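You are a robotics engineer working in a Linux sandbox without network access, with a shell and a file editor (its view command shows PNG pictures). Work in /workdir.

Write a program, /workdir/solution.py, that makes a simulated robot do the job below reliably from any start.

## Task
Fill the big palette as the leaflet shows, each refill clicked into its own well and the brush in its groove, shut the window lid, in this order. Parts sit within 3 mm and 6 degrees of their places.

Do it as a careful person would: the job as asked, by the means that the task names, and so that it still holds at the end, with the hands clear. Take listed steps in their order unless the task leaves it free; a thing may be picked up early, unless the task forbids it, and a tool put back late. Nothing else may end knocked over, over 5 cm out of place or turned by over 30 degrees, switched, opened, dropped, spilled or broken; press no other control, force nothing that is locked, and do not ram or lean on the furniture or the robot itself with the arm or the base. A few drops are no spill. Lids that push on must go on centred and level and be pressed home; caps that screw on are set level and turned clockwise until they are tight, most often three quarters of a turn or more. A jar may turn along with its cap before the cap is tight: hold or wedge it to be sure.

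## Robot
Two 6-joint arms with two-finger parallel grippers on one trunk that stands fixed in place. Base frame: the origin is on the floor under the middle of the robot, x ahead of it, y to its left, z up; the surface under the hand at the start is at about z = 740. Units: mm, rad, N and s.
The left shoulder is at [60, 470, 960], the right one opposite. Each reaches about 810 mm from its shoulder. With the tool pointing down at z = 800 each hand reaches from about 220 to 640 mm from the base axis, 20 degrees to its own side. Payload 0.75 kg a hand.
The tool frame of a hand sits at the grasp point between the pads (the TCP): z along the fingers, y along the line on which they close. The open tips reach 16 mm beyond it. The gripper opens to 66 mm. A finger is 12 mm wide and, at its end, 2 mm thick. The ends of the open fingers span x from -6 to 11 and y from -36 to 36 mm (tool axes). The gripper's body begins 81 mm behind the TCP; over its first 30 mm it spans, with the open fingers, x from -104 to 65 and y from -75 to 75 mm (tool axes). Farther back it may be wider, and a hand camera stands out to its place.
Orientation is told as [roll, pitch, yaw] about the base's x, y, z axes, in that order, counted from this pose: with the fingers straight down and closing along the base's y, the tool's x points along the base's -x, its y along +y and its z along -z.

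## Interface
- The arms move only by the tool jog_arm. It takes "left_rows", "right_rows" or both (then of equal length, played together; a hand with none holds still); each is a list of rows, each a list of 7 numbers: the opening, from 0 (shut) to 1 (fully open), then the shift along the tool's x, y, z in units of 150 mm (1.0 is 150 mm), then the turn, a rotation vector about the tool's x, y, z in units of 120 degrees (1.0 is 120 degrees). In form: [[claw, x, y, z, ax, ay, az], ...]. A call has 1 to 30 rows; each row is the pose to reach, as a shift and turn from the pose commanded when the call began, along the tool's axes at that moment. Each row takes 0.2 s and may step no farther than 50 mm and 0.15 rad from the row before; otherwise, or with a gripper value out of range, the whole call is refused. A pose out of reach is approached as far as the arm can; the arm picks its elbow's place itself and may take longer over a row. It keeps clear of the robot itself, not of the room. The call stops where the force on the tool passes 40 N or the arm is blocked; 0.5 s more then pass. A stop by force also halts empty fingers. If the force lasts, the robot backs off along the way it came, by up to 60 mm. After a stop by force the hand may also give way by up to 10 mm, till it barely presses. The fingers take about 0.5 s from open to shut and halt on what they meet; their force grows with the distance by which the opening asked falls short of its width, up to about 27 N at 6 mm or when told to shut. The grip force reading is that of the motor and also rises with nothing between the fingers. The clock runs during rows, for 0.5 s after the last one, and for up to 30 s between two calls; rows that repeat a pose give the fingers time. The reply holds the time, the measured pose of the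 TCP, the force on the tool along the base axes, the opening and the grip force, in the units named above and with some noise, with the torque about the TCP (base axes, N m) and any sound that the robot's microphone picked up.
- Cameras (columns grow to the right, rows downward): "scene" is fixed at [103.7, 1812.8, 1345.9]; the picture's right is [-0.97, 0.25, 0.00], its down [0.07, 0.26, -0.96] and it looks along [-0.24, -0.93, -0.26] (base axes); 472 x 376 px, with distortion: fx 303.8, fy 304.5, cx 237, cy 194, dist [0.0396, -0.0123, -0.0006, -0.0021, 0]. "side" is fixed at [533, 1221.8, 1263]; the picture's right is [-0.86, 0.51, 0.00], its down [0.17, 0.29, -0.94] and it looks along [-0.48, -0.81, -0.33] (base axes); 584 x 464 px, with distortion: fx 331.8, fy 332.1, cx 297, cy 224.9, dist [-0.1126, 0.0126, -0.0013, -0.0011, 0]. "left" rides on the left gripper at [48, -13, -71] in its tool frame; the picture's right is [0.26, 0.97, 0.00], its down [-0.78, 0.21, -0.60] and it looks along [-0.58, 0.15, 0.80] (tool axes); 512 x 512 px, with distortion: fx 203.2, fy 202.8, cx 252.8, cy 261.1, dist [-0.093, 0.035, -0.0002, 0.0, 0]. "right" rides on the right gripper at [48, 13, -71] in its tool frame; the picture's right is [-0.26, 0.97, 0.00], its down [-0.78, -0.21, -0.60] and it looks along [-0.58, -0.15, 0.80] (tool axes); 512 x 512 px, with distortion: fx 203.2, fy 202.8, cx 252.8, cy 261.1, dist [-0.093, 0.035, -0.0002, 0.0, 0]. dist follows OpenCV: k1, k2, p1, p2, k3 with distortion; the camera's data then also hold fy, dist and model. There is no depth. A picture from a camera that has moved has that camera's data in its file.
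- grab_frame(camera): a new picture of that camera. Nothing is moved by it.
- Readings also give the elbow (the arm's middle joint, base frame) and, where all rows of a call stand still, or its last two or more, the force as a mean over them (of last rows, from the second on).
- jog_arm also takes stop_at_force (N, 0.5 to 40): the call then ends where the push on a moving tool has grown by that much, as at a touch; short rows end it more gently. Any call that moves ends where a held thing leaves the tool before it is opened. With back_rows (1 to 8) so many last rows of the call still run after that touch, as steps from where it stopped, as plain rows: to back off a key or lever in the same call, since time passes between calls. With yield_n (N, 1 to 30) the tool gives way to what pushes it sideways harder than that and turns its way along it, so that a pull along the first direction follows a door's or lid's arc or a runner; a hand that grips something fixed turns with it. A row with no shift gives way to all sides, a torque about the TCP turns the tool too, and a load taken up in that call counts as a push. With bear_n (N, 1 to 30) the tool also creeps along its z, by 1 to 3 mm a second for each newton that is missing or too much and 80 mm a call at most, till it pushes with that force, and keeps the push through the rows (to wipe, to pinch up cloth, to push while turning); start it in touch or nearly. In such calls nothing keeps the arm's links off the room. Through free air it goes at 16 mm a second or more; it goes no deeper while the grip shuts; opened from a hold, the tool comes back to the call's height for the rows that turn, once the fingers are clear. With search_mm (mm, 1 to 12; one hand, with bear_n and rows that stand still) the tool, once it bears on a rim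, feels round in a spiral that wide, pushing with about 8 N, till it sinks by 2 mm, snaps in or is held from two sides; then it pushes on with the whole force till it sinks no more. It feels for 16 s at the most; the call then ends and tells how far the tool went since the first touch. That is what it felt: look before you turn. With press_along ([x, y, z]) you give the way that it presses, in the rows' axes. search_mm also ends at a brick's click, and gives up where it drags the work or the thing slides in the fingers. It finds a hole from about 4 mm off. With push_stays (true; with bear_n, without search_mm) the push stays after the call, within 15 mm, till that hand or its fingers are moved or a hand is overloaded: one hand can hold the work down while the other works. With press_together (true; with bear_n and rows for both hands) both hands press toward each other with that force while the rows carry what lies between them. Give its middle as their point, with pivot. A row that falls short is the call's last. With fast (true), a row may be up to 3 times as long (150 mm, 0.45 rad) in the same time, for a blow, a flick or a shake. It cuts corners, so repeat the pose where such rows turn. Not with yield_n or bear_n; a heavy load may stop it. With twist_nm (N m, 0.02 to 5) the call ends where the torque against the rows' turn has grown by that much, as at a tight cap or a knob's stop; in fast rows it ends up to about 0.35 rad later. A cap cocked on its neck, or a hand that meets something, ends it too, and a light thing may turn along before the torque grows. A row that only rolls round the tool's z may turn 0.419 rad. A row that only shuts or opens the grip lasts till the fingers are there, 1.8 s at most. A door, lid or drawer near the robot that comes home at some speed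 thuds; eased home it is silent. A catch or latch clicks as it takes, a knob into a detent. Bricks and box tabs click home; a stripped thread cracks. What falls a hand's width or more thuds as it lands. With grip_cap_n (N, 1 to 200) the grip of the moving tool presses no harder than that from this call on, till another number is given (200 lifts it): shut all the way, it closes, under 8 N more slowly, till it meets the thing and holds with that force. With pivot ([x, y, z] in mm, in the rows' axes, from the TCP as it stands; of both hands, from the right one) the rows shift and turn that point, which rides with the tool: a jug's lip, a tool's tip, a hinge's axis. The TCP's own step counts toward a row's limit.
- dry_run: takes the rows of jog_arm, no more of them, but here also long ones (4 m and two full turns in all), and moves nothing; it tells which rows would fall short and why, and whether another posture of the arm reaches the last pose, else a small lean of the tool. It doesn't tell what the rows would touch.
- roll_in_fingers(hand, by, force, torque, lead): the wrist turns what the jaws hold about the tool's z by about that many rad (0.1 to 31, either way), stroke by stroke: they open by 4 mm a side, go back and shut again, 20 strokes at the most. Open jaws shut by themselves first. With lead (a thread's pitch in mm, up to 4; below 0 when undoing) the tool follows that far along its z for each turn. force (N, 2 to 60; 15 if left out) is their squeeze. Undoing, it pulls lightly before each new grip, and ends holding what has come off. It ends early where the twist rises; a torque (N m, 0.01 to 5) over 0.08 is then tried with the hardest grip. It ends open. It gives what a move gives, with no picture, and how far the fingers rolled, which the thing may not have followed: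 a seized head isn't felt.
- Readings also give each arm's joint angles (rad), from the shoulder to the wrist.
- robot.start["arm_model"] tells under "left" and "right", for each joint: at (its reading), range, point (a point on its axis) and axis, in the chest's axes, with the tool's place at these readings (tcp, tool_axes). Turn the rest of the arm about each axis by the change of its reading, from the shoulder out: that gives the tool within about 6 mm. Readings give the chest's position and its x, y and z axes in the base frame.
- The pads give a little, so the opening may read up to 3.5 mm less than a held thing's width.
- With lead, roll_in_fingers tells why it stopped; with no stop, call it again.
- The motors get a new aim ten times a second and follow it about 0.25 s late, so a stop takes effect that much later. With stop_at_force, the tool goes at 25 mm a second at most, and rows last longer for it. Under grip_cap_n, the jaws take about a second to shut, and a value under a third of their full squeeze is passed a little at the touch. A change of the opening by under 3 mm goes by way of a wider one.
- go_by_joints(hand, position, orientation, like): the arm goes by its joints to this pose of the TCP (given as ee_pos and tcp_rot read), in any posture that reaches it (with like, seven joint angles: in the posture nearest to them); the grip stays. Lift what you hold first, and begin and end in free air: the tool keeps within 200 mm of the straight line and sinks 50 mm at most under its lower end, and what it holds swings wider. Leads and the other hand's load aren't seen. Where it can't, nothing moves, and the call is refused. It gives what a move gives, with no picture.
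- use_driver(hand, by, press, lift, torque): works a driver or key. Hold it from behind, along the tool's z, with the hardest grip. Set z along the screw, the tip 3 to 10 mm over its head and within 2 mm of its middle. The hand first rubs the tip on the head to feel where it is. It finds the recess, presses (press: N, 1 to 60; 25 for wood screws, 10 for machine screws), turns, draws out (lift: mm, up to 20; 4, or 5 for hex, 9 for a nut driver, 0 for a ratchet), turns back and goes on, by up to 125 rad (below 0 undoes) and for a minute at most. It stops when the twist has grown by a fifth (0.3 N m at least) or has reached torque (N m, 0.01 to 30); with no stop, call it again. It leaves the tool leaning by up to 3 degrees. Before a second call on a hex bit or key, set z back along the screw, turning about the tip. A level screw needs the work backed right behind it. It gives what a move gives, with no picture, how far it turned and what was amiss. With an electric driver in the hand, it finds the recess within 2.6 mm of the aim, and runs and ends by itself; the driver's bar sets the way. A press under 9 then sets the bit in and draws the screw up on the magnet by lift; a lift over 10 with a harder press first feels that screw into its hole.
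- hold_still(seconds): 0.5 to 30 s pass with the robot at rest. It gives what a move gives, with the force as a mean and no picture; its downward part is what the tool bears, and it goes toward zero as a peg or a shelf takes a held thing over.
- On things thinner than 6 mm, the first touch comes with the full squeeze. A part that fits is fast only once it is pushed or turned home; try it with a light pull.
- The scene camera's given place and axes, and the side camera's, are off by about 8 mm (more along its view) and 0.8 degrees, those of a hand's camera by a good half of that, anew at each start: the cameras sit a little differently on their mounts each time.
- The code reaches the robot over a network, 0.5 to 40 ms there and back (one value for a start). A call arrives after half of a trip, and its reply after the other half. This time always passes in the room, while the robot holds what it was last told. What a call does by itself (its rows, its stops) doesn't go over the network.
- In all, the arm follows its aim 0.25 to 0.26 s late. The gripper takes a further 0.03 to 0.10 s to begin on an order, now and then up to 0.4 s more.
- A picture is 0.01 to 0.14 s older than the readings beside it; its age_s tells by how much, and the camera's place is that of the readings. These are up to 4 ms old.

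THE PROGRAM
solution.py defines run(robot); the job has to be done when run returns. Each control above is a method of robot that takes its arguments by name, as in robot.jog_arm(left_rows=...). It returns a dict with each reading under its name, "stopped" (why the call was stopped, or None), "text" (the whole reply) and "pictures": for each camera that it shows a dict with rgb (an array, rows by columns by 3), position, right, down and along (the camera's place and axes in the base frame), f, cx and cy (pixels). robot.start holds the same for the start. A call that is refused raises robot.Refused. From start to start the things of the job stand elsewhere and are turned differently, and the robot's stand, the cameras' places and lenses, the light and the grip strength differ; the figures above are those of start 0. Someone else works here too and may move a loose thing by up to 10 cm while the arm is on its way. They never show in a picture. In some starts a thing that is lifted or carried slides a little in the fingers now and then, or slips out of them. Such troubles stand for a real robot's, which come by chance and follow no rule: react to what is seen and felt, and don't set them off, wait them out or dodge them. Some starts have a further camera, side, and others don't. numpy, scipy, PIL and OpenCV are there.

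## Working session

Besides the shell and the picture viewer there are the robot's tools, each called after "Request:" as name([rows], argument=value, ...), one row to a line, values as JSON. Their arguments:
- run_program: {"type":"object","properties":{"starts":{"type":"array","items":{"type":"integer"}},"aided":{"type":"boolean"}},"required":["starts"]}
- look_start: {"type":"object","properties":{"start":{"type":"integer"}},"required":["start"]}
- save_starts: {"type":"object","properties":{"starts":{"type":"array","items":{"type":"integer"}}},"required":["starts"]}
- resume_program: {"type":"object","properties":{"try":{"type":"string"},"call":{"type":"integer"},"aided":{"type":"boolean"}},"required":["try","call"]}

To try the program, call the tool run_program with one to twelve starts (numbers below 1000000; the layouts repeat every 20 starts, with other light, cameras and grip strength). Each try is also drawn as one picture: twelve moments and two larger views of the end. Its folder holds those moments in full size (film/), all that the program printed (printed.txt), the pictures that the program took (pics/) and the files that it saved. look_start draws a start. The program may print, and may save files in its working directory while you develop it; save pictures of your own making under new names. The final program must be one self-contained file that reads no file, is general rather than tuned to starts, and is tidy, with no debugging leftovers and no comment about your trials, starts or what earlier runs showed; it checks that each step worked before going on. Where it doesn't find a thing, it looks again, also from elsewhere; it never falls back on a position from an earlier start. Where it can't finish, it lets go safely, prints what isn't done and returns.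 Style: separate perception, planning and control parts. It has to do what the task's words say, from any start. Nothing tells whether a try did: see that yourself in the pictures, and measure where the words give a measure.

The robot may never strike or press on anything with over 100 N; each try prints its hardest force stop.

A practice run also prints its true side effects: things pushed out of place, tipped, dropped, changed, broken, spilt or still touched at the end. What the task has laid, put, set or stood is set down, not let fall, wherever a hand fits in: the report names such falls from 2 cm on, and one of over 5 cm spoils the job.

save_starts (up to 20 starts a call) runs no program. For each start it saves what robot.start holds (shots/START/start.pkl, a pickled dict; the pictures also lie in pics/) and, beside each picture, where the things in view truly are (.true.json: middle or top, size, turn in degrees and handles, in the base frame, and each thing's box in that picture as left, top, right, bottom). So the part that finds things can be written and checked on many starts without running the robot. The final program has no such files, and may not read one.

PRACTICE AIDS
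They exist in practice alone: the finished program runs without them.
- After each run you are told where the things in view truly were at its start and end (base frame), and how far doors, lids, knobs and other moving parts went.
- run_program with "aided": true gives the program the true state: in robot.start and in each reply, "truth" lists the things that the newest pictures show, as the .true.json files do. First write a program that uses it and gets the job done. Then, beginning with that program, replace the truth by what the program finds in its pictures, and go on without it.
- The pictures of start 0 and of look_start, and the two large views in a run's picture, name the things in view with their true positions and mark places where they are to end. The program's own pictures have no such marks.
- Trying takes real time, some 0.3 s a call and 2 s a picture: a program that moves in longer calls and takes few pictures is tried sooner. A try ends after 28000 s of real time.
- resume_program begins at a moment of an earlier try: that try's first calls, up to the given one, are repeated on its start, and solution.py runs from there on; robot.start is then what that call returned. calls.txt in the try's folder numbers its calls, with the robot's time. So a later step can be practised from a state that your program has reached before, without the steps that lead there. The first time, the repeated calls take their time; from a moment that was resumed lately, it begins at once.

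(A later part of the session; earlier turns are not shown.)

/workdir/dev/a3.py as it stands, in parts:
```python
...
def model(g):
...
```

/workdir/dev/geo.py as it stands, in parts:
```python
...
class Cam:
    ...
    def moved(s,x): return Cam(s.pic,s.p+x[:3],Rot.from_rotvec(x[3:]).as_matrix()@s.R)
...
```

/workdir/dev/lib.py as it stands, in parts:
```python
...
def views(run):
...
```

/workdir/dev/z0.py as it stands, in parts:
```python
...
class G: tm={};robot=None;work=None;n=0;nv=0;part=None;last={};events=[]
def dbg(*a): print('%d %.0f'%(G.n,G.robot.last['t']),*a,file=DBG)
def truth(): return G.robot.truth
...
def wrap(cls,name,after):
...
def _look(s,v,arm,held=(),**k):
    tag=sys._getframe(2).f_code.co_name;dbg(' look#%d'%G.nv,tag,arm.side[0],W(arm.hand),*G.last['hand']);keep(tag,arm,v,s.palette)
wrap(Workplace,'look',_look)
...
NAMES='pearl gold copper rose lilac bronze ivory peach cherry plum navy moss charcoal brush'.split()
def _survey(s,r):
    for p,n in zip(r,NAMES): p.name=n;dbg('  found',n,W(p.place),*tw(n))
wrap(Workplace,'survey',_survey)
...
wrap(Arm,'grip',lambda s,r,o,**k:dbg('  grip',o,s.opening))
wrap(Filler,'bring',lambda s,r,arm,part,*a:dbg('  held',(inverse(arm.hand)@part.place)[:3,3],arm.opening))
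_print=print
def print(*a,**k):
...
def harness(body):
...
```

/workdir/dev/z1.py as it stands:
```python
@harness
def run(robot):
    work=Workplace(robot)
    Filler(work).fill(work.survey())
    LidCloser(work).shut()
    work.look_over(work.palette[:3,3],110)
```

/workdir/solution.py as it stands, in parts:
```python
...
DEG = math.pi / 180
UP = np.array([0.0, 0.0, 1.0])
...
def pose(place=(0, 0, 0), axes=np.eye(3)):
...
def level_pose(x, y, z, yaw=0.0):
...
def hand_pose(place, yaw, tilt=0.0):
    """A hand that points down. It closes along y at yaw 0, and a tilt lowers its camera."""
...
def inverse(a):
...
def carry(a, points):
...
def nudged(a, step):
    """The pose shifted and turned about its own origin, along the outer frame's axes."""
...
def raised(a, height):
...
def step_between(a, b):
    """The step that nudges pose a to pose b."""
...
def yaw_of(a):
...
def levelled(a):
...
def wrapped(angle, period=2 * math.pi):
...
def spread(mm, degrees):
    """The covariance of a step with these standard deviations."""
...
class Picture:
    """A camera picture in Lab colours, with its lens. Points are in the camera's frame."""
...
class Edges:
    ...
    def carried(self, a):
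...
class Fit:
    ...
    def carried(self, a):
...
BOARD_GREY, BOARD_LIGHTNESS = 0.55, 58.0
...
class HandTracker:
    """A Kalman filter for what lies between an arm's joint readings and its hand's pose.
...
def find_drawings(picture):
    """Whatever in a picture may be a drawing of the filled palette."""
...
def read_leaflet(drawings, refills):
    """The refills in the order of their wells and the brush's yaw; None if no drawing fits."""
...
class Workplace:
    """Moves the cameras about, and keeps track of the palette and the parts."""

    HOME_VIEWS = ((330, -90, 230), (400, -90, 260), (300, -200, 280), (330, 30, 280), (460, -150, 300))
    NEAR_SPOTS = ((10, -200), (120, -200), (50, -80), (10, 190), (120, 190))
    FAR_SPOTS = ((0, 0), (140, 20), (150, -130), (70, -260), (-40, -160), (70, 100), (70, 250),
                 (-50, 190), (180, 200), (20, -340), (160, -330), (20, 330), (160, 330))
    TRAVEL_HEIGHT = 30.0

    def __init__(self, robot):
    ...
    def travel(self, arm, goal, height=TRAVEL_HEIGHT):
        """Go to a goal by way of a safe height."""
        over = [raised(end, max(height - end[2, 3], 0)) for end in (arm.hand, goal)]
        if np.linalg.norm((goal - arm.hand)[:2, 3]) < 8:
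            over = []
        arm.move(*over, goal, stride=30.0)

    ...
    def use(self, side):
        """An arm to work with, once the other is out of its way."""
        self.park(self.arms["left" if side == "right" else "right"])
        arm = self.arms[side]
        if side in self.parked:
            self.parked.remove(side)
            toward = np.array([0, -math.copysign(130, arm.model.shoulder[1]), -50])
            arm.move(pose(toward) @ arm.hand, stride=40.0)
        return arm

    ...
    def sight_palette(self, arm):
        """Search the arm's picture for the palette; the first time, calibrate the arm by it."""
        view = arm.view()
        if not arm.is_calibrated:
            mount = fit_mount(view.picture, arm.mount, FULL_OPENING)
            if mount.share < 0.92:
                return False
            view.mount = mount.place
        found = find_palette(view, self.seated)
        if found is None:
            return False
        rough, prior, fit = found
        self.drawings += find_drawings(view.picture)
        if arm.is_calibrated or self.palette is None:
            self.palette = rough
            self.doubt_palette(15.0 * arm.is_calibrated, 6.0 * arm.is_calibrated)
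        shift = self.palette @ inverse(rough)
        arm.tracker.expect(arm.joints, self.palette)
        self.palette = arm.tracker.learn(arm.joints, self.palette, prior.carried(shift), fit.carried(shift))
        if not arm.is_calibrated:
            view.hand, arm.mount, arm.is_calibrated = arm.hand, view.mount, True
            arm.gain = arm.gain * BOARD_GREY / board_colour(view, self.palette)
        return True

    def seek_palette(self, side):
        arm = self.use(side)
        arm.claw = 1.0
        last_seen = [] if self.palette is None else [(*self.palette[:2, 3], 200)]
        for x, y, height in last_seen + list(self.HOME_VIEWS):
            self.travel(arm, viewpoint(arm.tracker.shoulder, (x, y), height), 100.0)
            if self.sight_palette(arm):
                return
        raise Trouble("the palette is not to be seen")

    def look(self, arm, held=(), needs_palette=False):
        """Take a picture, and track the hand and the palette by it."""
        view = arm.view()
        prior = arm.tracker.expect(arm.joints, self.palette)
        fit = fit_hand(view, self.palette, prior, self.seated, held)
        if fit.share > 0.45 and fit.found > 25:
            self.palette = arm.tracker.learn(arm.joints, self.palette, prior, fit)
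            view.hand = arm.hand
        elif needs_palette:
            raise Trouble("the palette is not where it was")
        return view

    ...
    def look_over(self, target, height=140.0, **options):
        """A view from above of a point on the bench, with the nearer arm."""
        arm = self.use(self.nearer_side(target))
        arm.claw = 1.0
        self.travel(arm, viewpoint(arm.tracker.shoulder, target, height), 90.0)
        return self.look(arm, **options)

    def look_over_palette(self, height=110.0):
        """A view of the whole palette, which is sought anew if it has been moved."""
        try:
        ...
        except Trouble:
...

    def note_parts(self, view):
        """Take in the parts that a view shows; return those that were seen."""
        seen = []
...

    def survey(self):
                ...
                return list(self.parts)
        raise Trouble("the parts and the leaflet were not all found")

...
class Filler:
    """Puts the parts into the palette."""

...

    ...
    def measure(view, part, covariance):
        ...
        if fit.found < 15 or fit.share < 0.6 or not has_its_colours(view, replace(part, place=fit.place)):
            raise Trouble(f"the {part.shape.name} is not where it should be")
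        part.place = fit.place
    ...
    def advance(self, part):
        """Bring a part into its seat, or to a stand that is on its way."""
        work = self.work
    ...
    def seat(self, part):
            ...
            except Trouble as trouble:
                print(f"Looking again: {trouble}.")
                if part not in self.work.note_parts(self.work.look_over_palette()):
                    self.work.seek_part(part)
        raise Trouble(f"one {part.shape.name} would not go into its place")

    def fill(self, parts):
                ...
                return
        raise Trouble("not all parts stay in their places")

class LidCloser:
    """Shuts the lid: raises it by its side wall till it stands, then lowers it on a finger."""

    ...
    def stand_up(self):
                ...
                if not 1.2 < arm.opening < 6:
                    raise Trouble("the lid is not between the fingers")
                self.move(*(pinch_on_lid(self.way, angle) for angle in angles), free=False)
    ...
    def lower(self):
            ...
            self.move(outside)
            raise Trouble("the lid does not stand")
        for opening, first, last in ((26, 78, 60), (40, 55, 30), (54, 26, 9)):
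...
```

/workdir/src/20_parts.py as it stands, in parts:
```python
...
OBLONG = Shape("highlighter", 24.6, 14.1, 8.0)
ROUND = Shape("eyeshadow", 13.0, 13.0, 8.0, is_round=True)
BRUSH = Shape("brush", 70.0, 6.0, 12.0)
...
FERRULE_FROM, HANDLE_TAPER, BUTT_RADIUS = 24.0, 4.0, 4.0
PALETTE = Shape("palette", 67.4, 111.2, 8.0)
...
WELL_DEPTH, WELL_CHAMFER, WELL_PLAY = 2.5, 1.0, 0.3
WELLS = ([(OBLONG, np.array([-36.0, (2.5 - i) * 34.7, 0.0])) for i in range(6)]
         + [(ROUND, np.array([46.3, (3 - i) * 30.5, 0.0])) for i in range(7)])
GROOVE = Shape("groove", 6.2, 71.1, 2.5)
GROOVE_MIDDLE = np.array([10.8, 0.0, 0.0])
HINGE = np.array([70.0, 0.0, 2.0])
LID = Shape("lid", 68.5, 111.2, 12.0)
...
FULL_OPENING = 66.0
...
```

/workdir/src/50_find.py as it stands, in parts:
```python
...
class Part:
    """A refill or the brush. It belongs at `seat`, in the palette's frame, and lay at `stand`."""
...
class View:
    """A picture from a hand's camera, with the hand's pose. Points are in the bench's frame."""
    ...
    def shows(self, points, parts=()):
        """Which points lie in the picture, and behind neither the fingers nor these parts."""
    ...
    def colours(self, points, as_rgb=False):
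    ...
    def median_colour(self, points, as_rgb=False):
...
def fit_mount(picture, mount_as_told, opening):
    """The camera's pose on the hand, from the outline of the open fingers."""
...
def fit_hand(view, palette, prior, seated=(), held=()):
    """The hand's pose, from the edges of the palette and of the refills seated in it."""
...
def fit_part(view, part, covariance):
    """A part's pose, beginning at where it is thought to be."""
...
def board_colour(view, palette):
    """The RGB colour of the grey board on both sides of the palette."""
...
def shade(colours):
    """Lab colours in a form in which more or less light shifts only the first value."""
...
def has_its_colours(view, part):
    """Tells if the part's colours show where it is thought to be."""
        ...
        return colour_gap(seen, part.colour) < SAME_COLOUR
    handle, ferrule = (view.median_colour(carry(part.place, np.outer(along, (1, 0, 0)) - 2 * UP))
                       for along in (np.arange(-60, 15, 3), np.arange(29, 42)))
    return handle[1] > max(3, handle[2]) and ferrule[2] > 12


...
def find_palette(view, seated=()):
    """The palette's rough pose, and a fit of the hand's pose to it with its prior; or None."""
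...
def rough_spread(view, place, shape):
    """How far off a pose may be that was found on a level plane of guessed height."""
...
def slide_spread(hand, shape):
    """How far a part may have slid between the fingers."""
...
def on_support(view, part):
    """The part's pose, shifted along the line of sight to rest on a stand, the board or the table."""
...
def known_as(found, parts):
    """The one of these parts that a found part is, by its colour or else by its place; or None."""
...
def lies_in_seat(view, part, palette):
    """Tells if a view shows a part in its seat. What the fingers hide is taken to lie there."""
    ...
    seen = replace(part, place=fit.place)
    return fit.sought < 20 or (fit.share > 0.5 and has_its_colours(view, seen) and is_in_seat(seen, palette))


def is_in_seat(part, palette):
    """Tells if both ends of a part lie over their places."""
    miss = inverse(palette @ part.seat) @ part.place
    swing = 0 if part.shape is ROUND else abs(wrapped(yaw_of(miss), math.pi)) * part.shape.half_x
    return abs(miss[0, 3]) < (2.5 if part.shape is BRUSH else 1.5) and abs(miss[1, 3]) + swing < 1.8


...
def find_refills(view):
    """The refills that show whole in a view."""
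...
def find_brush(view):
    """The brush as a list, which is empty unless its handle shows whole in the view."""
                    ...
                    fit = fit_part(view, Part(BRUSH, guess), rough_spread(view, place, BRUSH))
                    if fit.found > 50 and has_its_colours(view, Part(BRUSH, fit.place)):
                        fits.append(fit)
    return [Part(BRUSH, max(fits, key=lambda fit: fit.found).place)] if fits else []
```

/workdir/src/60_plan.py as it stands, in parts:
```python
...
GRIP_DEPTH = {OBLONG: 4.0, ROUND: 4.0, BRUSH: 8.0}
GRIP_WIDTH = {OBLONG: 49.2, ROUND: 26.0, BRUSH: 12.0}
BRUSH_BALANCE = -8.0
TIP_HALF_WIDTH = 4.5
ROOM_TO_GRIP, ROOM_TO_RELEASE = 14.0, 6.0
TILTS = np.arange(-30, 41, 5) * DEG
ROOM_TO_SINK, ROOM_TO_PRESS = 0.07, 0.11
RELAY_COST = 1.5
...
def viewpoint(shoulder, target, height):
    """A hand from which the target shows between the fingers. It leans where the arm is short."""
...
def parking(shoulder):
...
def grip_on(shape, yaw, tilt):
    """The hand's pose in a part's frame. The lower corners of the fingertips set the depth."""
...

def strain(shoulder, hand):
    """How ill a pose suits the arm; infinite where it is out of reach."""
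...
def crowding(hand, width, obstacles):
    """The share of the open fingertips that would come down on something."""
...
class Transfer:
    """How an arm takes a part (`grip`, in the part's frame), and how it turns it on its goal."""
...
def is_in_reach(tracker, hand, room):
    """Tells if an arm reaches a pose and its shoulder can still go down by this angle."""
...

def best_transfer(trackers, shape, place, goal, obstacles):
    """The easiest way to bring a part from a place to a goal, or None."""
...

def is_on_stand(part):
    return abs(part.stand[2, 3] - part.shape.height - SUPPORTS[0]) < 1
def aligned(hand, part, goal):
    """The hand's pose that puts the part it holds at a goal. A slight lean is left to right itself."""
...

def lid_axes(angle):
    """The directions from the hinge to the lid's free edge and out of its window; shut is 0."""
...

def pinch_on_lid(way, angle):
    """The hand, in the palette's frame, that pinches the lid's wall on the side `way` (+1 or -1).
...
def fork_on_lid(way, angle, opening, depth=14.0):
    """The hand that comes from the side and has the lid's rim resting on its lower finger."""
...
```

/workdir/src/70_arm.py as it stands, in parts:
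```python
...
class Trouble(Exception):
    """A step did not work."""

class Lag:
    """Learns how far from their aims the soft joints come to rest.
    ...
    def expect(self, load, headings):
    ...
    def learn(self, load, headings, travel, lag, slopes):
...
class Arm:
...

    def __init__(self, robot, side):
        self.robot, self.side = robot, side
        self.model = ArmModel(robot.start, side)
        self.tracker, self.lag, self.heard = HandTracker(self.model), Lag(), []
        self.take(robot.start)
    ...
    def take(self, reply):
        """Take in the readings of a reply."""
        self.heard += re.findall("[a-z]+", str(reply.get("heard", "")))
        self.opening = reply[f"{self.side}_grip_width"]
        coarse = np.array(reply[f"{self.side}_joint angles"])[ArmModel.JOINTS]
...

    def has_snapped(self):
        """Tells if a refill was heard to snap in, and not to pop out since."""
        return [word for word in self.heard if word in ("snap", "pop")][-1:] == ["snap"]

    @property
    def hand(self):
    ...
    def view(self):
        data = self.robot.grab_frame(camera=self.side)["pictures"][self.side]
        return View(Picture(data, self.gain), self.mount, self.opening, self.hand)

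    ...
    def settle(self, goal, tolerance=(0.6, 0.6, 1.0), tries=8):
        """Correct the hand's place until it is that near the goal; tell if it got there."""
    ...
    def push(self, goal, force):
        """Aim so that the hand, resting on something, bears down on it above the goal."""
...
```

View /workdir/v/a.png

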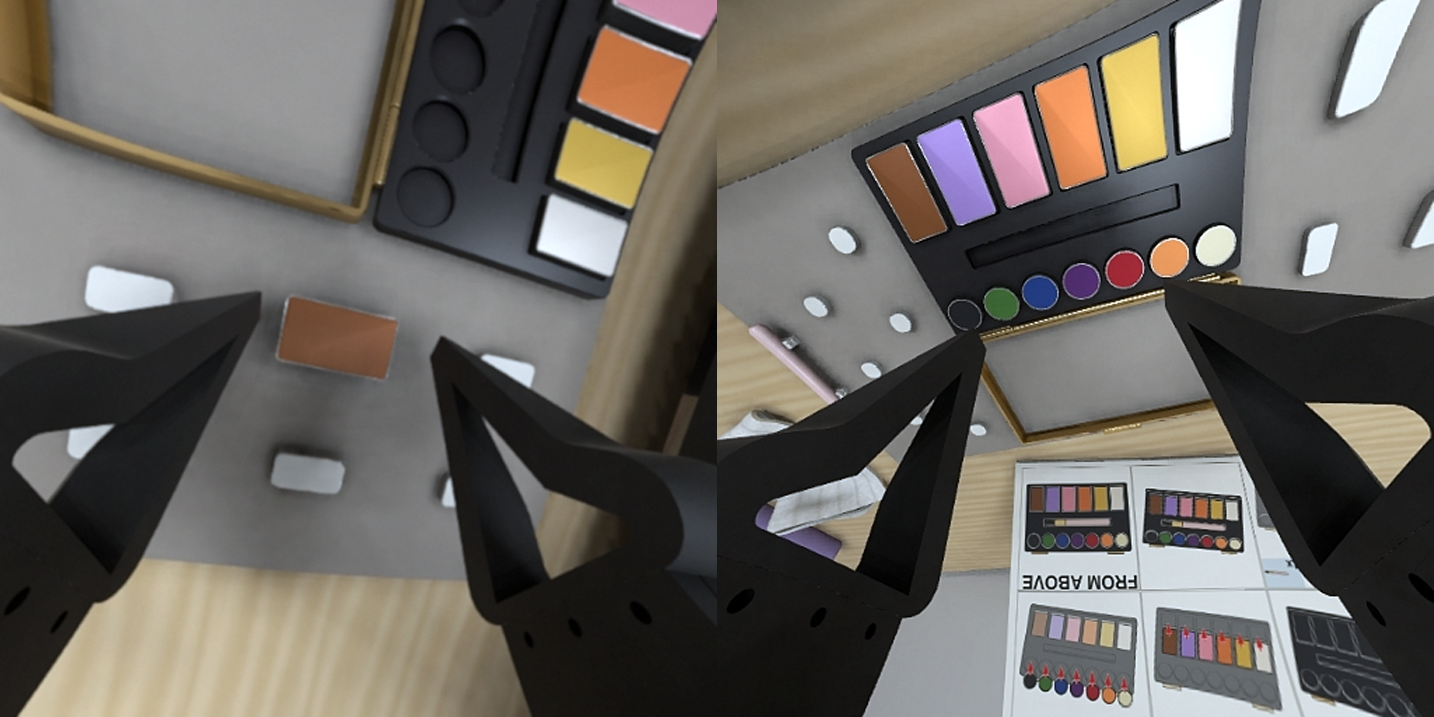

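```bash
cd /workdir && cp -r src dev/src_v2 && python - <<'E'
def sub(f,a,b):
    s=open(f).read();assert s.count(a)==1,(f,a,s.count(a));open(f,'w').write(s.replace(a,b))
P='src/60_plan.py'
sub(P,'GRIP_WIDTH = {OBLONG: 49.2, ROUND: 26.0, BRUSH: 12.0}\n','')
sub(P,'TILTS = np.arange(-30, 41, 5) * DEG\n','TILTS, LARGEST_TILT_TO_SEAT = np.arange(-30, 41, 5) * DEG, 21 * DEG\n')
sub(P,'''def strain(shoulder, hand):''','''def grip_width(shape, grip):
    return 2 * (shape.half_x if abs(grip[0, 1]) > 0.7 else shape.half_y)


def strain(shoulder, hand):''')
s=open(P).read()
a=s.index('def best_transfer');b=s.index('def is_on_stand')
s=s[:a]+'''def ways_to_turn(shape, into_seat):
    """The hand's yaws to a part and to its goal, in degrees. At a well, the fingers need room."""
    if shape is ROUND:
        return list(product(range(0, 360, 30), (60, 90, 120, -60, -90, -120)))
    if shape is BRUSH:
        return [(0, 0), (180, 180)]
    return list(product((90, -90), repeat=2)) + ([] if into_seat else list(product((0, 180), repeat=2)))


def best_transfer(trackers, shape, place, goal, obstacles, into_seat):
    """The easiest way to bring a part from a place to a goal, or None."""
    shoulders, options = {side: tracker.shoulder for side, tracker in trackers.items()}, []
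    tilts = TILTS[TILTS < LARGEST_TILT_TO_SEAT] if into_seat else TILTS
    for (side, shoulder), tilt, (yaw, end) in product(shoulders.items(), tilts,
                                                      ways_to_turn(shape, into_seat)):
        grip, turned = grip_on(shape, yaw * DEG, tilt), level_pose(0, 0, 0, (end - yaw) * DEG)
        cost = strain(shoulder, place @ grip) + strain(shoulder, goal @ turned @ grip)
        if cost < math.inf:
            cost += ((tilt + 5 * DEG) / ((22 if into_seat else 35) * DEG)) ** 2
            cost += 0.3 * abs(wrapped(yaw_of(goal @ turned) - yaw_of(place)))
            cost += (shape is ROUND) * abs(math.cos(end * DEG))
            cost += 20 * crowding(place @ grip, grip_width(shape, grip), obstacles)
            options.append(Transfer(side, grip, turned, cost))
    for option in sorted(options, key=lambda option: option.cost)[:20]:
        tracker = trackers[option.side]
        if (is_in_reach(tracker, place @ option.grip, ROOM_TO_SINK)
                and is_in_reach(tracker, goal @ option.turned @ option.grip, ROOM_TO_PRESS)):
            return option
    return None


def next_transfer(trackers, part, palette, parts):
    """A transfer, and the empty stand it leads to where the way has two legs; else None for it."""
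    obstacles = [(PALETTE, palette)] + [(other.shape, other.place) for other in parts if other is not part]
    place, seat = levelled(part.place), palette @ part.seat
    direct = best_transfer(trackers, part.shape, place, seat, obstacles, True)
    best = (direct.cost if direct else math.inf), direct, None
    for other in parts:
        is_empty = all(np.linalg.norm((thing.place - other.stand)[:2, 3]) > 45 for thing in parts)
        if best[0] > 2 * RELAY_COST and other.shape is part.shape and is_empty and is_on_stand(other):
            legs = [best_transfer(trackers, part.shape, place, other.stand, obstacles, False),
                    best_transfer(trackers, part.shape, other.stand, seat, obstacles, True)]
            if all(legs) and (cost := legs[0].cost + legs[1].cost + RELAY_COST) < best[0]:
                best = cost, legs[0], other.stand
    return best[1:]


'''+s[b:]
open(P,'w').write(s)

F='src/50_find.py'
sub(F,'''    handle, ferrule = (view.median_colour(carry(part.place, np.outer(along, (1, 0, 0)) - 2 * UP))
                       for along in (np.arange(-60, 15, 3), np.arange(29, 42)))
    return handle[1] > max(3, handle[2]) and ferrule[2] > 12
''','''    _, red, yellow = brush_colour(view, part.place, np.arange(-60, 15, 3))
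    return red > max(3, yellow)


def brush_colour(view, place, along):
    return view.median_colour(carry(place, np.outer(along, (1, 0, 0)) - 2 * UP))
''')
sub(F,'''                    if fit.found > 50 and has_its_colours(view, Part(BRUSH, fit.place)):
''','''                    has_ferrule = brush_colour(view, fit.place, FERRULE_FROM + np.arange(5, 18))[2] > 12
                    if fit.found > 50 and has_ferrule and has_its_colours(view, Part(BRUSH, fit.place)):
''')
sub(F,'''def is_in_seat(part, palette):
    """Tells if both ends of a part lie over their places."""''','''def is_in_seat(part, palette, slack=0.0):
    """Tells if both ends of a part lie over their places."""''')
sub(F,'''    return abs(miss[0, 3]) < (2.5 if part.shape is BRUSH else 1.5) and abs(miss[1, 3]) + swing < 1.8
''','''    along, across = abs(miss[0, 3]) - slack, abs(miss[1, 3]) + swing - slack
    return along < (2.5 if part.shape is BRUSH else 1.5) and across < 1.8
''')
sub(F,'''    return fit.sought < 20 or (fit.share > 0.5 and has_its_colours(view, seen) and is_in_seat(seen, palette))
''','''    return fit.sought < 20 or (fit.share > 0.5 and has_its_colours(view, seen)
                               and is_in_seat(seen, palette, slack=1.0))
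''')
s=open(F).read()
s+='''

def shows_lid_at(view, palette, angle):
    """Tells if the gold frame of the lid shows on both its sides, with the lid at this angle."""
    along, outward = lid_axes(angle)
    frame = HINGE + np.outer(np.arange(20, 2 * LID.half_x - 10, 3.0), along) + 7.0 * outward
    shares = []
    for way in (1, -1):
        lines = [carry(palette, frame + (0, way * (LID.half_y + out), 0)) for out in range(-4, 4)]
        shown = view.shows(lines[0]) & view.shows(lines[-1])
        if shown.sum() > 5:
            yellow = np.max([shade(view.colours(line[shown]))[:, 2] for line in lines], axis=0)
            shares.append(np.mean(yellow > 0.2))
    return min(shares, default=0.0) > 0.6
'''
open(F,'w').write(s)
s=open(P).read()
a=s.index('def lid_axes');b=s.index('def pinch_on_lid')
lid=s[a:b];s=s[:a]+s[b:];open(P,'w').write(s)
open('src/20_parts.py','a').write('\n\n'+lid.rstrip()+'\n')

A='src/70_arm.py'
sub(A,'''class Lag:''','''class Ears:
    """Keeps the sounds that the robot has heard."""

    def __init__(self):
        self.sounds = []

    def listen(self, reply):
        self.sounds += re.findall("[a-z]+", str(reply.get("heard", "")))

    @property
    def clicked_in(self):
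        """How many refills have snapped in and have not popped out again."""
        return self.sounds.count("snap") - self.sounds.count("pop")


class Lag:''')
sub(A,'''    def __init__(self, robot, side):
        self.robot, self.side = robot, side
''','''    def __init__(self, robot, side, ears):
        self.robot, self.side, self.ears = robot, side, ears
''')
sub(A,"self.tracker, self.lag, self.heard = HandTracker(self.model), Lag(), []","self.tracker, self.lag = HandTracker(self.model), Lag()")
sub(A,'''        self.heard += re.findall("[a-z]+", str(reply.get("heard", "")))
''','''        self.ears.listen(reply)
''')
sub(A,'''    def has_snapped(self):
        """Tells if a refill was heard to snap in, and not to pop out since."""
        return [word for word in self.heard if word in ("snap", "pop")][-1:] == ["snap"]

''','')
sub(A,'''        data = self.robot.grab_frame(camera=self.side)["pictures"][self.side]
        return View(Picture(data, self.gain), self.mount, self.opening, self.hand)''','''        reply = self.robot.grab_frame(camera=self.side)
        self.ears.listen(reply)
        return View(Picture(reply["pictures"][self.side], self.gain), self.mount, self.opening, self.hand)''')
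E
cat > src/80_job.py <<'E'


# ======================================================================================
# Control: the job.
# ======================================================================================

class Workplace:
    """Moves the cameras about, and keeps track of the palette and the parts."""

    HOME_VIEWS = ((330, -90, 230), (400, -90, 260), (300, -200, 280), (330, 30, 280), (460, -150, 300))
    NEAR_SPOTS = ((10, -200), (120, -200), (50, -80), (10, 190), (120, 190))
    FAR_SPOTS = ((0, 0), (140, 20), (150, -130), (70, -260), (-40, -160), (70, 100), (70, 250),
                 (-50, 190), (180, 200), (20, -340), (160, -330), (20, 330), (160, 330))

    def __init__(self, robot):
        self.ears = Ears()
        self.arms = {side: Arm(robot, side, self.ears) for side in ("left", "right")}
        self.parked, self.palette, self.parts, self.drawings = set(), None, [], []
        self.safe_height = 30.0

    @property
    def seated(self):
        parts = [part for part in self.parts if part.is_seated]
        for part in parts:
            part.place = self.palette @ part.seat
        return parts

    def travel(self, arm, goal, height=0.0):
        """Go to a goal by way of a safe height."""
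        height = max(height, self.safe_height)
        over = [raised(end, max(height - end[2, 3], 0)) for end in (arm.hand, goal)]
        if np.linalg.norm((goal - arm.hand)[:2, 3]) < 8:
            over = []
        arm.move(*over, goal, stride=30.0)

    def park(self, arm):
        if arm.side not in self.parked:
            hand, goal = arm.hand, parking(arm.model.shoulder)
            hand = raised(hand, max(self.safe_height + 20 - hand[2, 3], 1))
            arm.move(hand, pose((hand[:3, 3] + goal[:3, 3]) / 2 + 40 * UP, goal[:3, :3]), goal, stride=40.0)
            self.parked.add(arm.side)

    def use(self, side):
        """An arm to work with, once the other is out of its way."""
        self.park(self.arms["left" if side == "right" else "right"])
        arm = self.arms[side]
        if side in self.parked:
            self.parked.remove(side)
            toward = np.array([0, -math.copysign(130, arm.model.shoulder[1]), -50])
            arm.move(pose(toward) @ arm.hand, stride=40.0)
        return arm

    def doubt_palette(self, mm, degrees):
        for arm in self.arms.values():
            arm.tracker.doubt_palette(mm, degrees)

    def sight_palette(self, arm):
        """Search the arm's picture for the palette; the first time, calibrate the arm by it."""
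        view = arm.view()
        if not arm.is_calibrated:
            mount = fit_mount(view.picture, arm.mount, FULL_OPENING)
            if mount.share < 0.92:
                return False
            view.mount = mount.place
        found = find_palette(view, self.seated)
        if found is None:
            return False
        rough, prior, fit = found
        self.drawings += find_drawings(view.picture)
        if arm.is_calibrated or self.palette is None:
            self.palette = rough
            self.doubt_palette(15.0 * arm.is_calibrated, 6.0 * arm.is_calibrated)
        shift = self.palette @ inverse(rough)
        arm.tracker.expect(arm.joints, self.palette)
        self.palette = arm.tracker.learn(arm.joints, self.palette, prior.carried(shift), fit.carried(shift))
        if not arm.is_calibrated:
            view.hand, arm.mount, arm.is_calibrated = arm.hand, view.mount, True
            arm.gain = arm.gain * BOARD_GREY / board_colour(view, self.palette)
        return True

    def seek_palette(self, side):
        arm = self.use(side)
        arm.claw = 1.0
        last_seen = [] if self.palette is None else [(*self.palette[:2, 3], 200)]
        for x, y, height in last_seen + list(self.HOME_VIEWS):
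            self.travel(arm, viewpoint(arm.tracker.shoulder, (x, y), height), 100.0)
            if self.sight_palette(arm):
                return
        raise Trouble("the palette is not to be seen")

    def track(self, arm, view, held):
        """Track the hand and the palette by a view; tell if the palette shows where it should."""
        prior = arm.tracker.expect(arm.joints, self.palette)
        fit = fit_hand(view, self.palette, prior, self.seated, held)
        if fit.share < 0.58 or fit.found < 25:
            return False
        self.palette = arm.tracker.learn(arm.joints, self.palette, prior, fit)
        view.hand = arm.hand
        return True

    def look(self, arm, held=(), needs_palette=False):
        view = arm.view()
        if not self.track(arm, view, held) and needs_palette:
            self.doubt_palette(6.0, 3.0)
            if not self.track(arm, view, held):
                raise Trouble("the palette is not where it was")
        return view

    def nearer_side(self, target):
        return min(self.arms, key=lambda side: abs(self.arms[side].model.shoulder[1] - target[1]))

    def look_over(self, target, height=140.0, **options):
        """A view from above of a point on the bench, with the nearer arm."""
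        arm = self.use(self.nearer_side(target))
        arm.claw = 1.0
        self.travel(arm, viewpoint(arm.tracker.shoulder, target, max(height, self.safe_height + 20)), 90.0)
        return self.look(arm, **options)

    def look_over_palette(self):
        """A view of the whole palette, which is sought anew if it has been moved."""
        try:
            return self.look_over(self.palette[:3, 3], 110.0, needs_palette=True)
        except Trouble:
            self.seek_palette(self.nearer_side(self.palette[:3, 3]))
            return self.look_over(self.palette[:3, 3], 110.0, needs_palette=True)

    def note_parts(self, view, may_be_new=False):
        """Take in the parts that a view shows; return those that were seen."""
        seen = []
        for found in find_refills(view) + find_brush(view):
            found.place = on_support(view, found)
            part = known_as(found, self.parts)
            if part is None and may_be_new:
                self.parts.append(found)
            elif part is not None and not part.is_seated:
                part.place = found.place
                seen.append(part)
        return seen

    def survey(self):
        """Find the palette and the parts, and read the leaflet; put the parts in their order."""
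        for side in [side for side, arm in self.arms.items() if not self.sight_palette(arm)]:
            self.seek_palette(side)
        for spot in self.NEAR_SPOTS + self.FAR_SPOTS:
            view = self.look_over(carry(self.palette, (*spot, 0)))
            self.note_parts(view, may_be_new=True)
            self.drawings += find_drawings(view.picture)
            brushes = [part for part in self.parts if part.shape is BRUSH]
            refills = [part for part in self.parts if part.shape is not BRUSH]
            reading = brushes and len(refills) >= len(WELLS) and read_leaflet(self.drawings, refills)
            if reading:
                refills, brush_yaw = reading
                for part, (shape, middle) in zip(refills, WELLS):
                    part.seat = pose(middle + UP * (shape.height - WELL_DEPTH))
                brushes[0].seat = level_pose(*GROOVE_MIDDLE[:2], BRUSH.height - GROOVE.height, brush_yaw)
                self.parts = refills + brushes
                for part in self.parts:
                    part.stand = levelled(part.place)
                return
        raise Trouble("the parts and the leaflet were not all found")

    def seek_part(self, part):
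        """Look for a part on the palette, then in ever wider circles round where it last was."""
        last = part.place[:3, 3]
        if part in self.note_parts(self.look_over_palette()):
            return
        around = [last + (x, y, 0) for x, y in ((0, 0), (-70, 0), (60, 0), (0, 80), (0, -80))]
        spots = [carry(self.palette, (*spot, 0)) for spot in self.NEAR_SPOTS + self.FAR_SPOTS]
        for target in around + sorted(spots, key=lambda spot: np.linalg.norm(spot - last)):
            if part in self.note_parts(self.look_over(target, 110.0)):
                return
        raise Trouble(f"the {part.shape.name} is not to be found")


class Handling:
    """One arm takes one part and sets it down elsewhere. `held` is the part's pose in the hand."""

    HOVER, CARRY_CLEARANCE, GRIP_FORCE = 24.0, 14.0, 12.0

    def __init__(self, workplace, part, transfer):
        self.work, self.part, self.grip = workplace, part, transfer.grip
        self.arm, self.width = workplace.use(transfer.side), grip_width(part.shape, transfer.grip)
        self.held = self.origin = None

    def measure(self, view, covariance):
        """Refine the part's pose by a view from close by."""
        part, fit = self.part, fit_part(view, self.part, covariance)
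        if fit.found < 15 or fit.share < 0.6 or not has_its_colours(view, replace(part, place=fit.place)):
            raise Trouble(f"the {part.shape.name} is not where it should be")
        part.place = fit.place

    def holds(self):
        return abs(self.arm.opening + 1.0 - self.width) < 3.5

    def check_grip(self):
        if not self.holds():
            raise Trouble(f"the {self.part.shape.name} is not between the fingers")

    def over(self, place):
        """The pose above a place at which the part clears all else."""
        return raised(place, max(self.CARRY_CLEARANCE + self.part.shape.height - place[2, 3], 12))

    def take(self):
        arm, part = self.arm, self.part
        arm.claw = (self.width + ROOM_TO_GRIP) / FULL_OPENING
        for _ in range(3):
            hover = raised(levelled(part.place) @ self.grip, self.HOVER)
            self.work.travel(arm, hover)
            view = self.work.look(arm)
            self.measure(view, rough_spread(view, part.place, part.shape) + spread((2, 2, 0), 0))
            part.place = levelled(part.place)
            goal = part.place @ self.grip
            if np.linalg.norm((goal - hover)[:2, 3]) < 8:
                break
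        arm.move(raised(goal, 9))
        arm.move(goal, stride=5.0)
        arm.settle(goal, (1.2, 1.2, 0.8), tries=6)
        arm.grip(0, grip_cap_n=self.GRIP_FORCE)
        self.origin, self.held = part.place, inverse(arm.hand) @ part.place
        self.held[1, 3] = 0

    def bring(self, place, into_seat):
        """Carry the part over a place in the palette's frame; return the hand's pose for laying it."""
        work, arm, part, goal = self.work, self.arm, self.part, self.work.palette @ place
        for stop, stride in ((self.over(part.place), 8.0), (self.over(goal), 20.0), (raised(goal, 11), 8.0)):
            self.check_grip()
            try:
                arm.move(stop @ inverse(self.held), stride=stride)
            finally:
                part.place = arm.hand @ self.held
        self.check_grip()
        view = work.look(arm, [part], needs_palette=into_seat)
        part.place = arm.hand @ self.held
        self.measure(view, slide_spread(arm.hand, part.shape))
        self.held = inverse(arm.hand) @ part.place
        return aligned(arm.hand, part, work.palette @ place)

    def lay(self, goal, into_seat):
        """Lower the part and let go of it. At its seat, nudge it home with light pushes."""
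        arm, aim, clicked_in = self.arm, goal, self.work.ears.clicked_in
        for tries_left in (2, 1, 0):
            arm.settle(raised(aim, 5.0), (0.7, 0.7, 1.2), tries=6)
            arm.move(raised(aim, 1.5), free=False)
            arm.push(goal, 2)
            miss = step_between(goal, arm.hand)[:3]
            is_off = np.abs(miss[:2]).max() > 1.5 and miss[2] > 1.2 and self.work.ears.clicked_in <= clicked_in
            if not (into_seat and is_off and tries_left):
                break
            aim = pose(-0.6 * miss * (1, 1, 0)) @ aim
            arm.move(raised(arm.hand, 5.0), free=False)
        for force in (2, 3, 4) * into_seat:
            miss = step_between(goal, arm.hand)[:3]
            if self.work.ears.clicked_in > clicked_in or (np.abs(miss[:2]).max() < 0.7 and miss[2] < 2.2):
                break
            arm.push(goal, force)
        arm.push(arm.hand, 1)
        self.let_go()

    def let_go(self):
        hand = self.arm.hand
        self.arm.grip(self.width + ROOM_TO_RELEASE)
        self.arm.move(raised(hand, self.HOVER), free=False, stride=8.0)
        self.work.doubt_palette(1.5, 0.7)

    def put_back(self):
        """After a trouble, set the part down where it was taken, if it is still held."""
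        arm, to_hand = self.arm, inverse(self.held)
        if not self.holds():
            return self.let_go()
        arm.move(self.over(arm.hand @ self.held) @ to_hand, self.over(self.origin) @ to_hand, stride=20.0)
        arm.move(raised(self.origin, 9) @ to_hand)
        self.part.place = self.origin
        return self.lay(self.origin @ to_hand, False)

    def move_to(self, place, into_seat):
        """Take the part, lay it at a place in the palette's frame, and see where it lies."""
        self.take()
        try:
            goal = self.bring(place, into_seat)
            self.lay(goal, into_seat)
        except Trouble:
            self.put_back()
            raise
        self.part.place = self.work.palette @ place
        view = self.work.look(self.arm, [self.part], needs_palette=into_seat)
        self.part.place = self.work.palette @ place
        self.measure(view, spread((2.5, 2.5, 0.8), (3, 3, 0.01 if self.part.shape is ROUND else 2)))
        return goal


class Filler:
    """Puts the parts into the palette."""

    TRIES = 7

    def __init__(self, workplace):
        self.work, self.ears = workplace, workplace.ears

    def press(self, arm, part, hand, forces=(7, 11, 15, 20)):
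        """Press on a refill with the shut fingertips, till it clicks."""
        tilt, clicked_in = math.asin(-hand[2, 0]), self.ears.clicked_in
        goal = pose((self.work.palette @ part.seat)[:3, 3], hand[:3, :3])
        goal = goal @ pose((-TIP_HALF_WIDTH * np.clip(tilt / (5 * DEG), -1, 1), 0, 0))
        arm.grip(0)
        self.work.travel(arm, raised(goal, 6))
        arm.settle(raised(goal, 6), (1.5, 1.5, 2.0), tries=3)
        arm.move(raised(goal, 1.5), free=False)
        for force in forces:
            arm.push(goal, force)
            if self.ears.clicked_in > clicked_in:
                break
        arm.push(arm.hand, 1)
        arm.move(raised(goal, Handling.HOVER), free=False, stride=10.0)
        self.work.doubt_palette(1.0, 0.5)

    def advance(self, part):
        """Bring a part into its seat, or to a stand that is on its way."""
        work, name = self.work, part.shape.name
        trackers = {side: arm.tracker for side, arm in work.arms.items()}
        transfer, stand = next_transfer(trackers, part, work.palette, work.parts)
        if transfer is None:
            raise Trouble(f"the {name} lies out of reach")
        handling, heard = Handling(work, part, transfer), len(self.ears.sounds)
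        if stand is not None:
            handling.move_to(inverse(work.palette) @ stand @ transfer.turned, False)
            return
        hand = handling.move_to(part.seat @ transfer.turned, True)
        if not is_in_seat(part, work.palette, slack=3.0 * self.ears.snapped_since(heard)):
            raise Trouble(f"the {name} does not lie in its place")
        if part.shape is not BRUSH and not self.ears.snapped_since(heard):
            self.press(handling.arm, part, hand)
            if not self.ears.snapped_since(heard):
                raise Trouble(f"the {name} did not click")
        part.is_seated = True

    def seat(self, part):
        is_lost = False
        for _ in range(self.TRIES):
            try:
                if is_lost:
                    self.work.seek_part(part)
                self.advance(part)
                is_lost = False
            except Trouble as trouble:
                print(f"Looking again: {trouble}.")
                is_lost = True
            if part.is_seated:
                return
        raise Trouble(f"one {part.shape.name} would not go into its place")

    def press_loose_refills(self):
        """If a refill was heard to pop out, press on all of them till it is back in."""
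        work = self.work
        refills = [part for part in work.seated if part.shape is not BRUSH]
        for part in reversed(refills):
            if self.ears.clicked_in < len(refills):
                arm = work.use(work.nearer_side(part.place[:3, 3]))
                hand = viewpoint(arm.tracker.shoulder, part.place[:3, 3], 30.0)
                work.travel(arm, hand)
                work.look(arm)
                self.press(arm, part, hand, (7, 12))

    def fill(self):
        """Seat the refills and then the brush, until a look shows all of them in place."""
        work = self.work
        for parts in (work.parts[:-1], work.parts):
            for rounds_left in (2, 1, 0):
                for part in parts:
                    if not part.is_seated:
                        self.seat(part)
                view = work.look_over_palette()
                for part in work.seated:
                    part.is_seated = lies_in_seat(view, part, work.palette)
                if all(part.is_seated for part in parts):
                    break
                if not rounds_left:
                    raise Trouble("not all parts stay in their places")
            self.press_loose_refills()


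class LidCloser:
    """Shuts the lid: raises it by its side wall till it stands, then lowers it on a finger."""

    UPRIGHT, TRIES = 84 * DEG, 5

    def __init__(self, workplace):
        self.work, self.arm, self.way = workplace, None, 1.0

    def move(self, *hands, **options):
        self.arm.move(*(self.work.palette @ hand for hand in hands), **options)

    def stand_up(self):
        work, arm, pinch = self.work, self.arm, pinch_on_lid(self.way, math.pi)
        arm.claw = 24 / FULL_OPENING
        self.move(hand_pose((75, self.way * 90, 45), 0, 10 * DEG))
        work.look(arm, needs_palette=True)
        self.move(raised(pinch, 22))
        self.move(raised(pinch, 10))
        self.move(pinch, stride=5.0)
        arm.settle(work.palette @ pinch, (2.0, 1.0, 1.0), tries=5)
        arm.grip(0, grip_cap_n=8.0)
        work.safe_height = 2 * LID.half_x + 25
        try:
            for angles in np.array_split(np.linspace(math.pi, self.UPRIGHT, 25)[1:], 2):
                if not 1.2 < arm.opening < 6:
                    raise Trouble("the lid is not between the fingers")
                self.move(*(pinch_on_lid(self.way, angle) for angle in angles), free=False)
        finally:
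            arm.grip(20)
            arm.move(arm.hand @ pose((0, 0, -35)), free=False, stride=10.0)
            work.doubt_palette(4.0, 2.0)
        self.move(nudged(self.beside, step_between(self.beside, inverse(work.palette) @ arm.hand) / 2
                         + (-15, 40 * self.way, 10, 0, 0, 0)))

    @property
    def beside(self):
        """The hand's pose next to the standing lid."""
        return fork_on_lid(self.way, self.UPRIGHT + 15 * DEG, 0, -40) @ pose((0, self.way * 15, 0))

    def lower(self):
        work, arm, way = self.work, self.arm, self.way
        arm.claw = 1.0
        self.move(self.beside)
        work.look(arm, needs_palette=True)
        self.move(fork_on_lid(way, self.UPRIGHT, 12, -10), fork_on_lid(way, self.UPRIGHT, 12), stride=8.0)
        arm.grip(0, grip_cap_n=3.0)
        if arm.opening < 5:
            arm.grip(FULL_OPENING)
            self.move(self.beside)
            raise Trouble("the lid does not stand")
        for opening, first, last in ((26, 78, 60), (40, 55, 30), (54, 26, 9)):
            arm.claw = opening / FULL_OPENING
            self.move(*(fork_on_lid(way, angle * DEG, opening) for angle in np.linspace(first, last, 7)),
                      free=False)
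        low = fork_on_lid(way, 9 * DEG, 54)
        self.move(*(pose((0, way * out, -min(out / 2, 4))) @ low for out in range(2, 18, 2)), free=False)
        self.move(pose((0, way * 20, 35)) @ low, free=False, stride=8.0)
        work.doubt_palette(2.0, 1.0)

    def press(self):
        """Press on the lid's front wall; tell if that is as low as a shut lid's."""
        work, arm = self.work, self.arm
        top = hand_pose((3 - PALETTE.half_x, self.way * 20, LID.height), 0)
        arm.claw = 0.0
        self.move(raised(top, 35))
        self.move(raised(top, 10))
        arm.settle(work.palette @ raised(top, 7), (1.5, 2.0, 2.0), tries=3)
        self.move(raised(top, 1), free=False, stride=4.0)
        for force in (4, 8, 12):
            arm.push(work.palette @ top, force)
        height = arm.hand[2, 3]
        arm.push(arm.hand, 1)
        self.move(raised(top, 40), free=False, stride=10.0)
        return abs(height - LID.height) < 2.5

    def advance(self, heard):
        """Look at the lid and take the step that is due; tell if it is shut and latched."""
        work = self.work
        view = work.look_over_palette()
        self.arm = work.use(work.nearer_side(work.palette[:3, 3]))
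        self.way = math.copysign(1, carry(inverse(work.palette), self.arm.tracker.shoulder)[1])
        if shows_lid_at(view, work.palette, 0.0):
            return "click" in work.ears.sounds[heard:] or self.press()
        if shows_lid_at(view, work.palette, math.pi):
            self.stand_up()
        else:
            work.travel(self.arm, work.palette @ self.beside)
        self.lower()
        return False

    def shut(self):
        heard = len(self.work.ears.sounds)
        for _ in range(self.TRIES):
            try:
                if self.advance(heard):
                    return
            except Trouble as trouble:
                print(f"Looking again: {trouble}.")
        raise Trouble("the lid would not shut")
E
cat > src/90_run.py <<'E'


def withdraw(work, refused):
    """Open the hands and take them away from the work."""
    for arm in work.arms.values():
        try:
            if arm.claw == 0:
                arm.grip(arm.opening + ROOM_TO_RELEASE)
            work.park(arm)
        except (Trouble, refused) as trouble:
            print(f"The {arm.side} hand did not get clear: {trouble}.")


def run(robot):
    work = Workplace(robot)
    try:
        work.survey()
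        Filler(work).fill()
        LidCloser(work).shut()
        print("Done: the refills and the brush are in place, and the lid is shut.")
    except (Trouble, robot.Refused) as trouble:
        missing = len(WELLS) + 1 - len(work.seated)
        print(f"Not done: {trouble}. Parts not in place: {missing}. The lid is not shut.")
    withdraw(work, robot.Refused)
E
python - <<'E'
def sub(f,a,b):
    s=open(f).read();assert s.count(a)==1,(f,a,s.count(a));open(f,'w').write(s.replace(a,b))
sub('src/70_arm.py','''        return self.sounds.count("snap") - self.sounds.count("pop")
''','''        return self.sounds.count("snap") - self.sounds.count("pop")

    def snapped_since(self, count):
        """Tells if, after so many sounds, a refill has snapped in and none has popped out since."""
        return [sound for sound in self.sounds[count:] if sound in ("snap", "pop")][-1:] == ["snap"]
''')
Z='dev/z0.py'
sub(Z,"    for p,n in zip(r,NAMES)","    for p,n in zip(s.parts,NAMES)")
sub(Z,"wrap(Filler,'bring',lambda s,r,arm,part,*a:dbg('  held',(inverse(arm.hand)@part.place)[:3,3],arm.opening))","wrap(Handling,'bring',lambda s,r,*a:dbg('  held',s.held[:3,3],s.arm.opening))\n_sl=shows_lid_at\ndef shows_lid_at(v,p,a):\n    r=_sl(v,p,a);dbg('  lid_at',round(a,1),r);return r\n_lis=lies_in_seat\ndef lies_in_seat(v,p,pal):\n    r=_lis(v,p,pal);dbg('  lies',p.name,r,*G.last['part'][:3]);return r")
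sub(Z,"*G.last['hand']);keep","*G.last['hand'],'' if 'pal' not in truth() else truth()['pal']['centre']);keep")
open('dev/z1.py','w').write('run=harness(run)\n')
E
cd dev; python c6.py | grep -v '^ '; python - <<'E'
from lib import *
for run,idx in(('019_start0',(4,8)),('019_start8',(-5,-1)),('019_start17',(-5,-1)),('020_start0',(22,52)),('020_start7',(25,-2))):
    V=list(views(run))
    for i in idx: print(run,i,V[i].tag,[shows_lid_at(V[i],V[i].pal,a) for a in(0,math.pi)])
E
cd ..; cat src/*.py dev/z0.py dev/z1.py > solution.py
```

```text
(305, -60) 2.3 pea l t0 r434/490 c1.0 | gol l t5 r413/505 c1.2 | cop l t10 r482/520 c1.8 | ros l t-25 r489/503 c2.5 | lil l t-30 r295/519 c3.1 | bro r t-30 r564/301 c4.5 | ivo r t-20 r339/518 c1.8
(305, -110) 2.1 pea l t10 r443/502 c1.5 | gol l t15 r424/517 c2.1 | cop l t-25 r480/517 c2.8 | ros l t-30 r509/533 c4.0 | lil r t-30 r535/290 c3.5 | bro r t-30 r524/267 c2.6 | ivo r t-15 r328/492 c1.1
(355, -60) 2.9 pea l t-10 r449/482 c1.2 | gol l t-15 r414/496 c1.4 | cop l t-20 r508/510 c2.1 | ros l t-30 r523/511 c3.2 | lil l t-30 r335/541 c3.6 | bro l t-30 r447/572 c5.5 | ivo r t-25 r380/534 c2.6
(355, -160) 1.7 pea l t-25 r477/522 c2.6 | gol r t-15 r502/401 c1.3 | cop l t-30 r529/494 c2.2 RELAY | cop r t-15 r502/376 c1.3 | ros l t40 r562/429 c4.7 RELAY | ros r t-15 r502/351 c1.3 | lil r t-25 r529/308 c2.5 | bro r t-25 r530/291 c2.3 | ivo r t-10 r370/499 c1.0
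(305, -160) 1.8 pea l t-20 r453/515 c2.3 | gol r t5 r509/402 c1.3 | cop l t-25 r509/437 c1.7 RELAY | cop r t5 r509/373 c1.2 | ros r t-30 r547/280 c3.5 | lil r t-20 r520/279 c2.2 | bro r t-20 r511/257 c1.4 | ivo r t-5 r325/481 c0.9
(405, -110) 2.3 pea l t-20 r498/522 c2.0 | gol l t-30 r448/523 c2.8 | cop l t-30 r560/551 c6.0 | ros l t40 r555/456 c4.4 RELAY | ros r t-30 r530/389 c2.9 | lil l t-15 r437/485 c1.0 RELAY | lil r t-30 r530/369 c2.9 | bro l t-30 r517/448 c1.8 RELAY | bro r t-30 r530/351 c2.9 | ivo r t-25 r419/532 c2.5
019_start0 4 look_over [np.False_, np.True_]
019_start0 8 look_over [np.True_, np.False_]
019_start8 -5 look_over [np.False_, np.True_]
019_start8 -1 look_over [np.True_, np.False_]
019_start17 -5 look_over [np.False_, np.True_]
019_start17 -1 look_over [np.True_, np.False_]
020_start0 22 look_over [np.False_, np.True_]
020_start0 52 look_over [np.False_, np.True_]
020_start7 25 look_over [np.False_, np.True_]
020_start7 -2 look_over [np.False_, np.True_]
```

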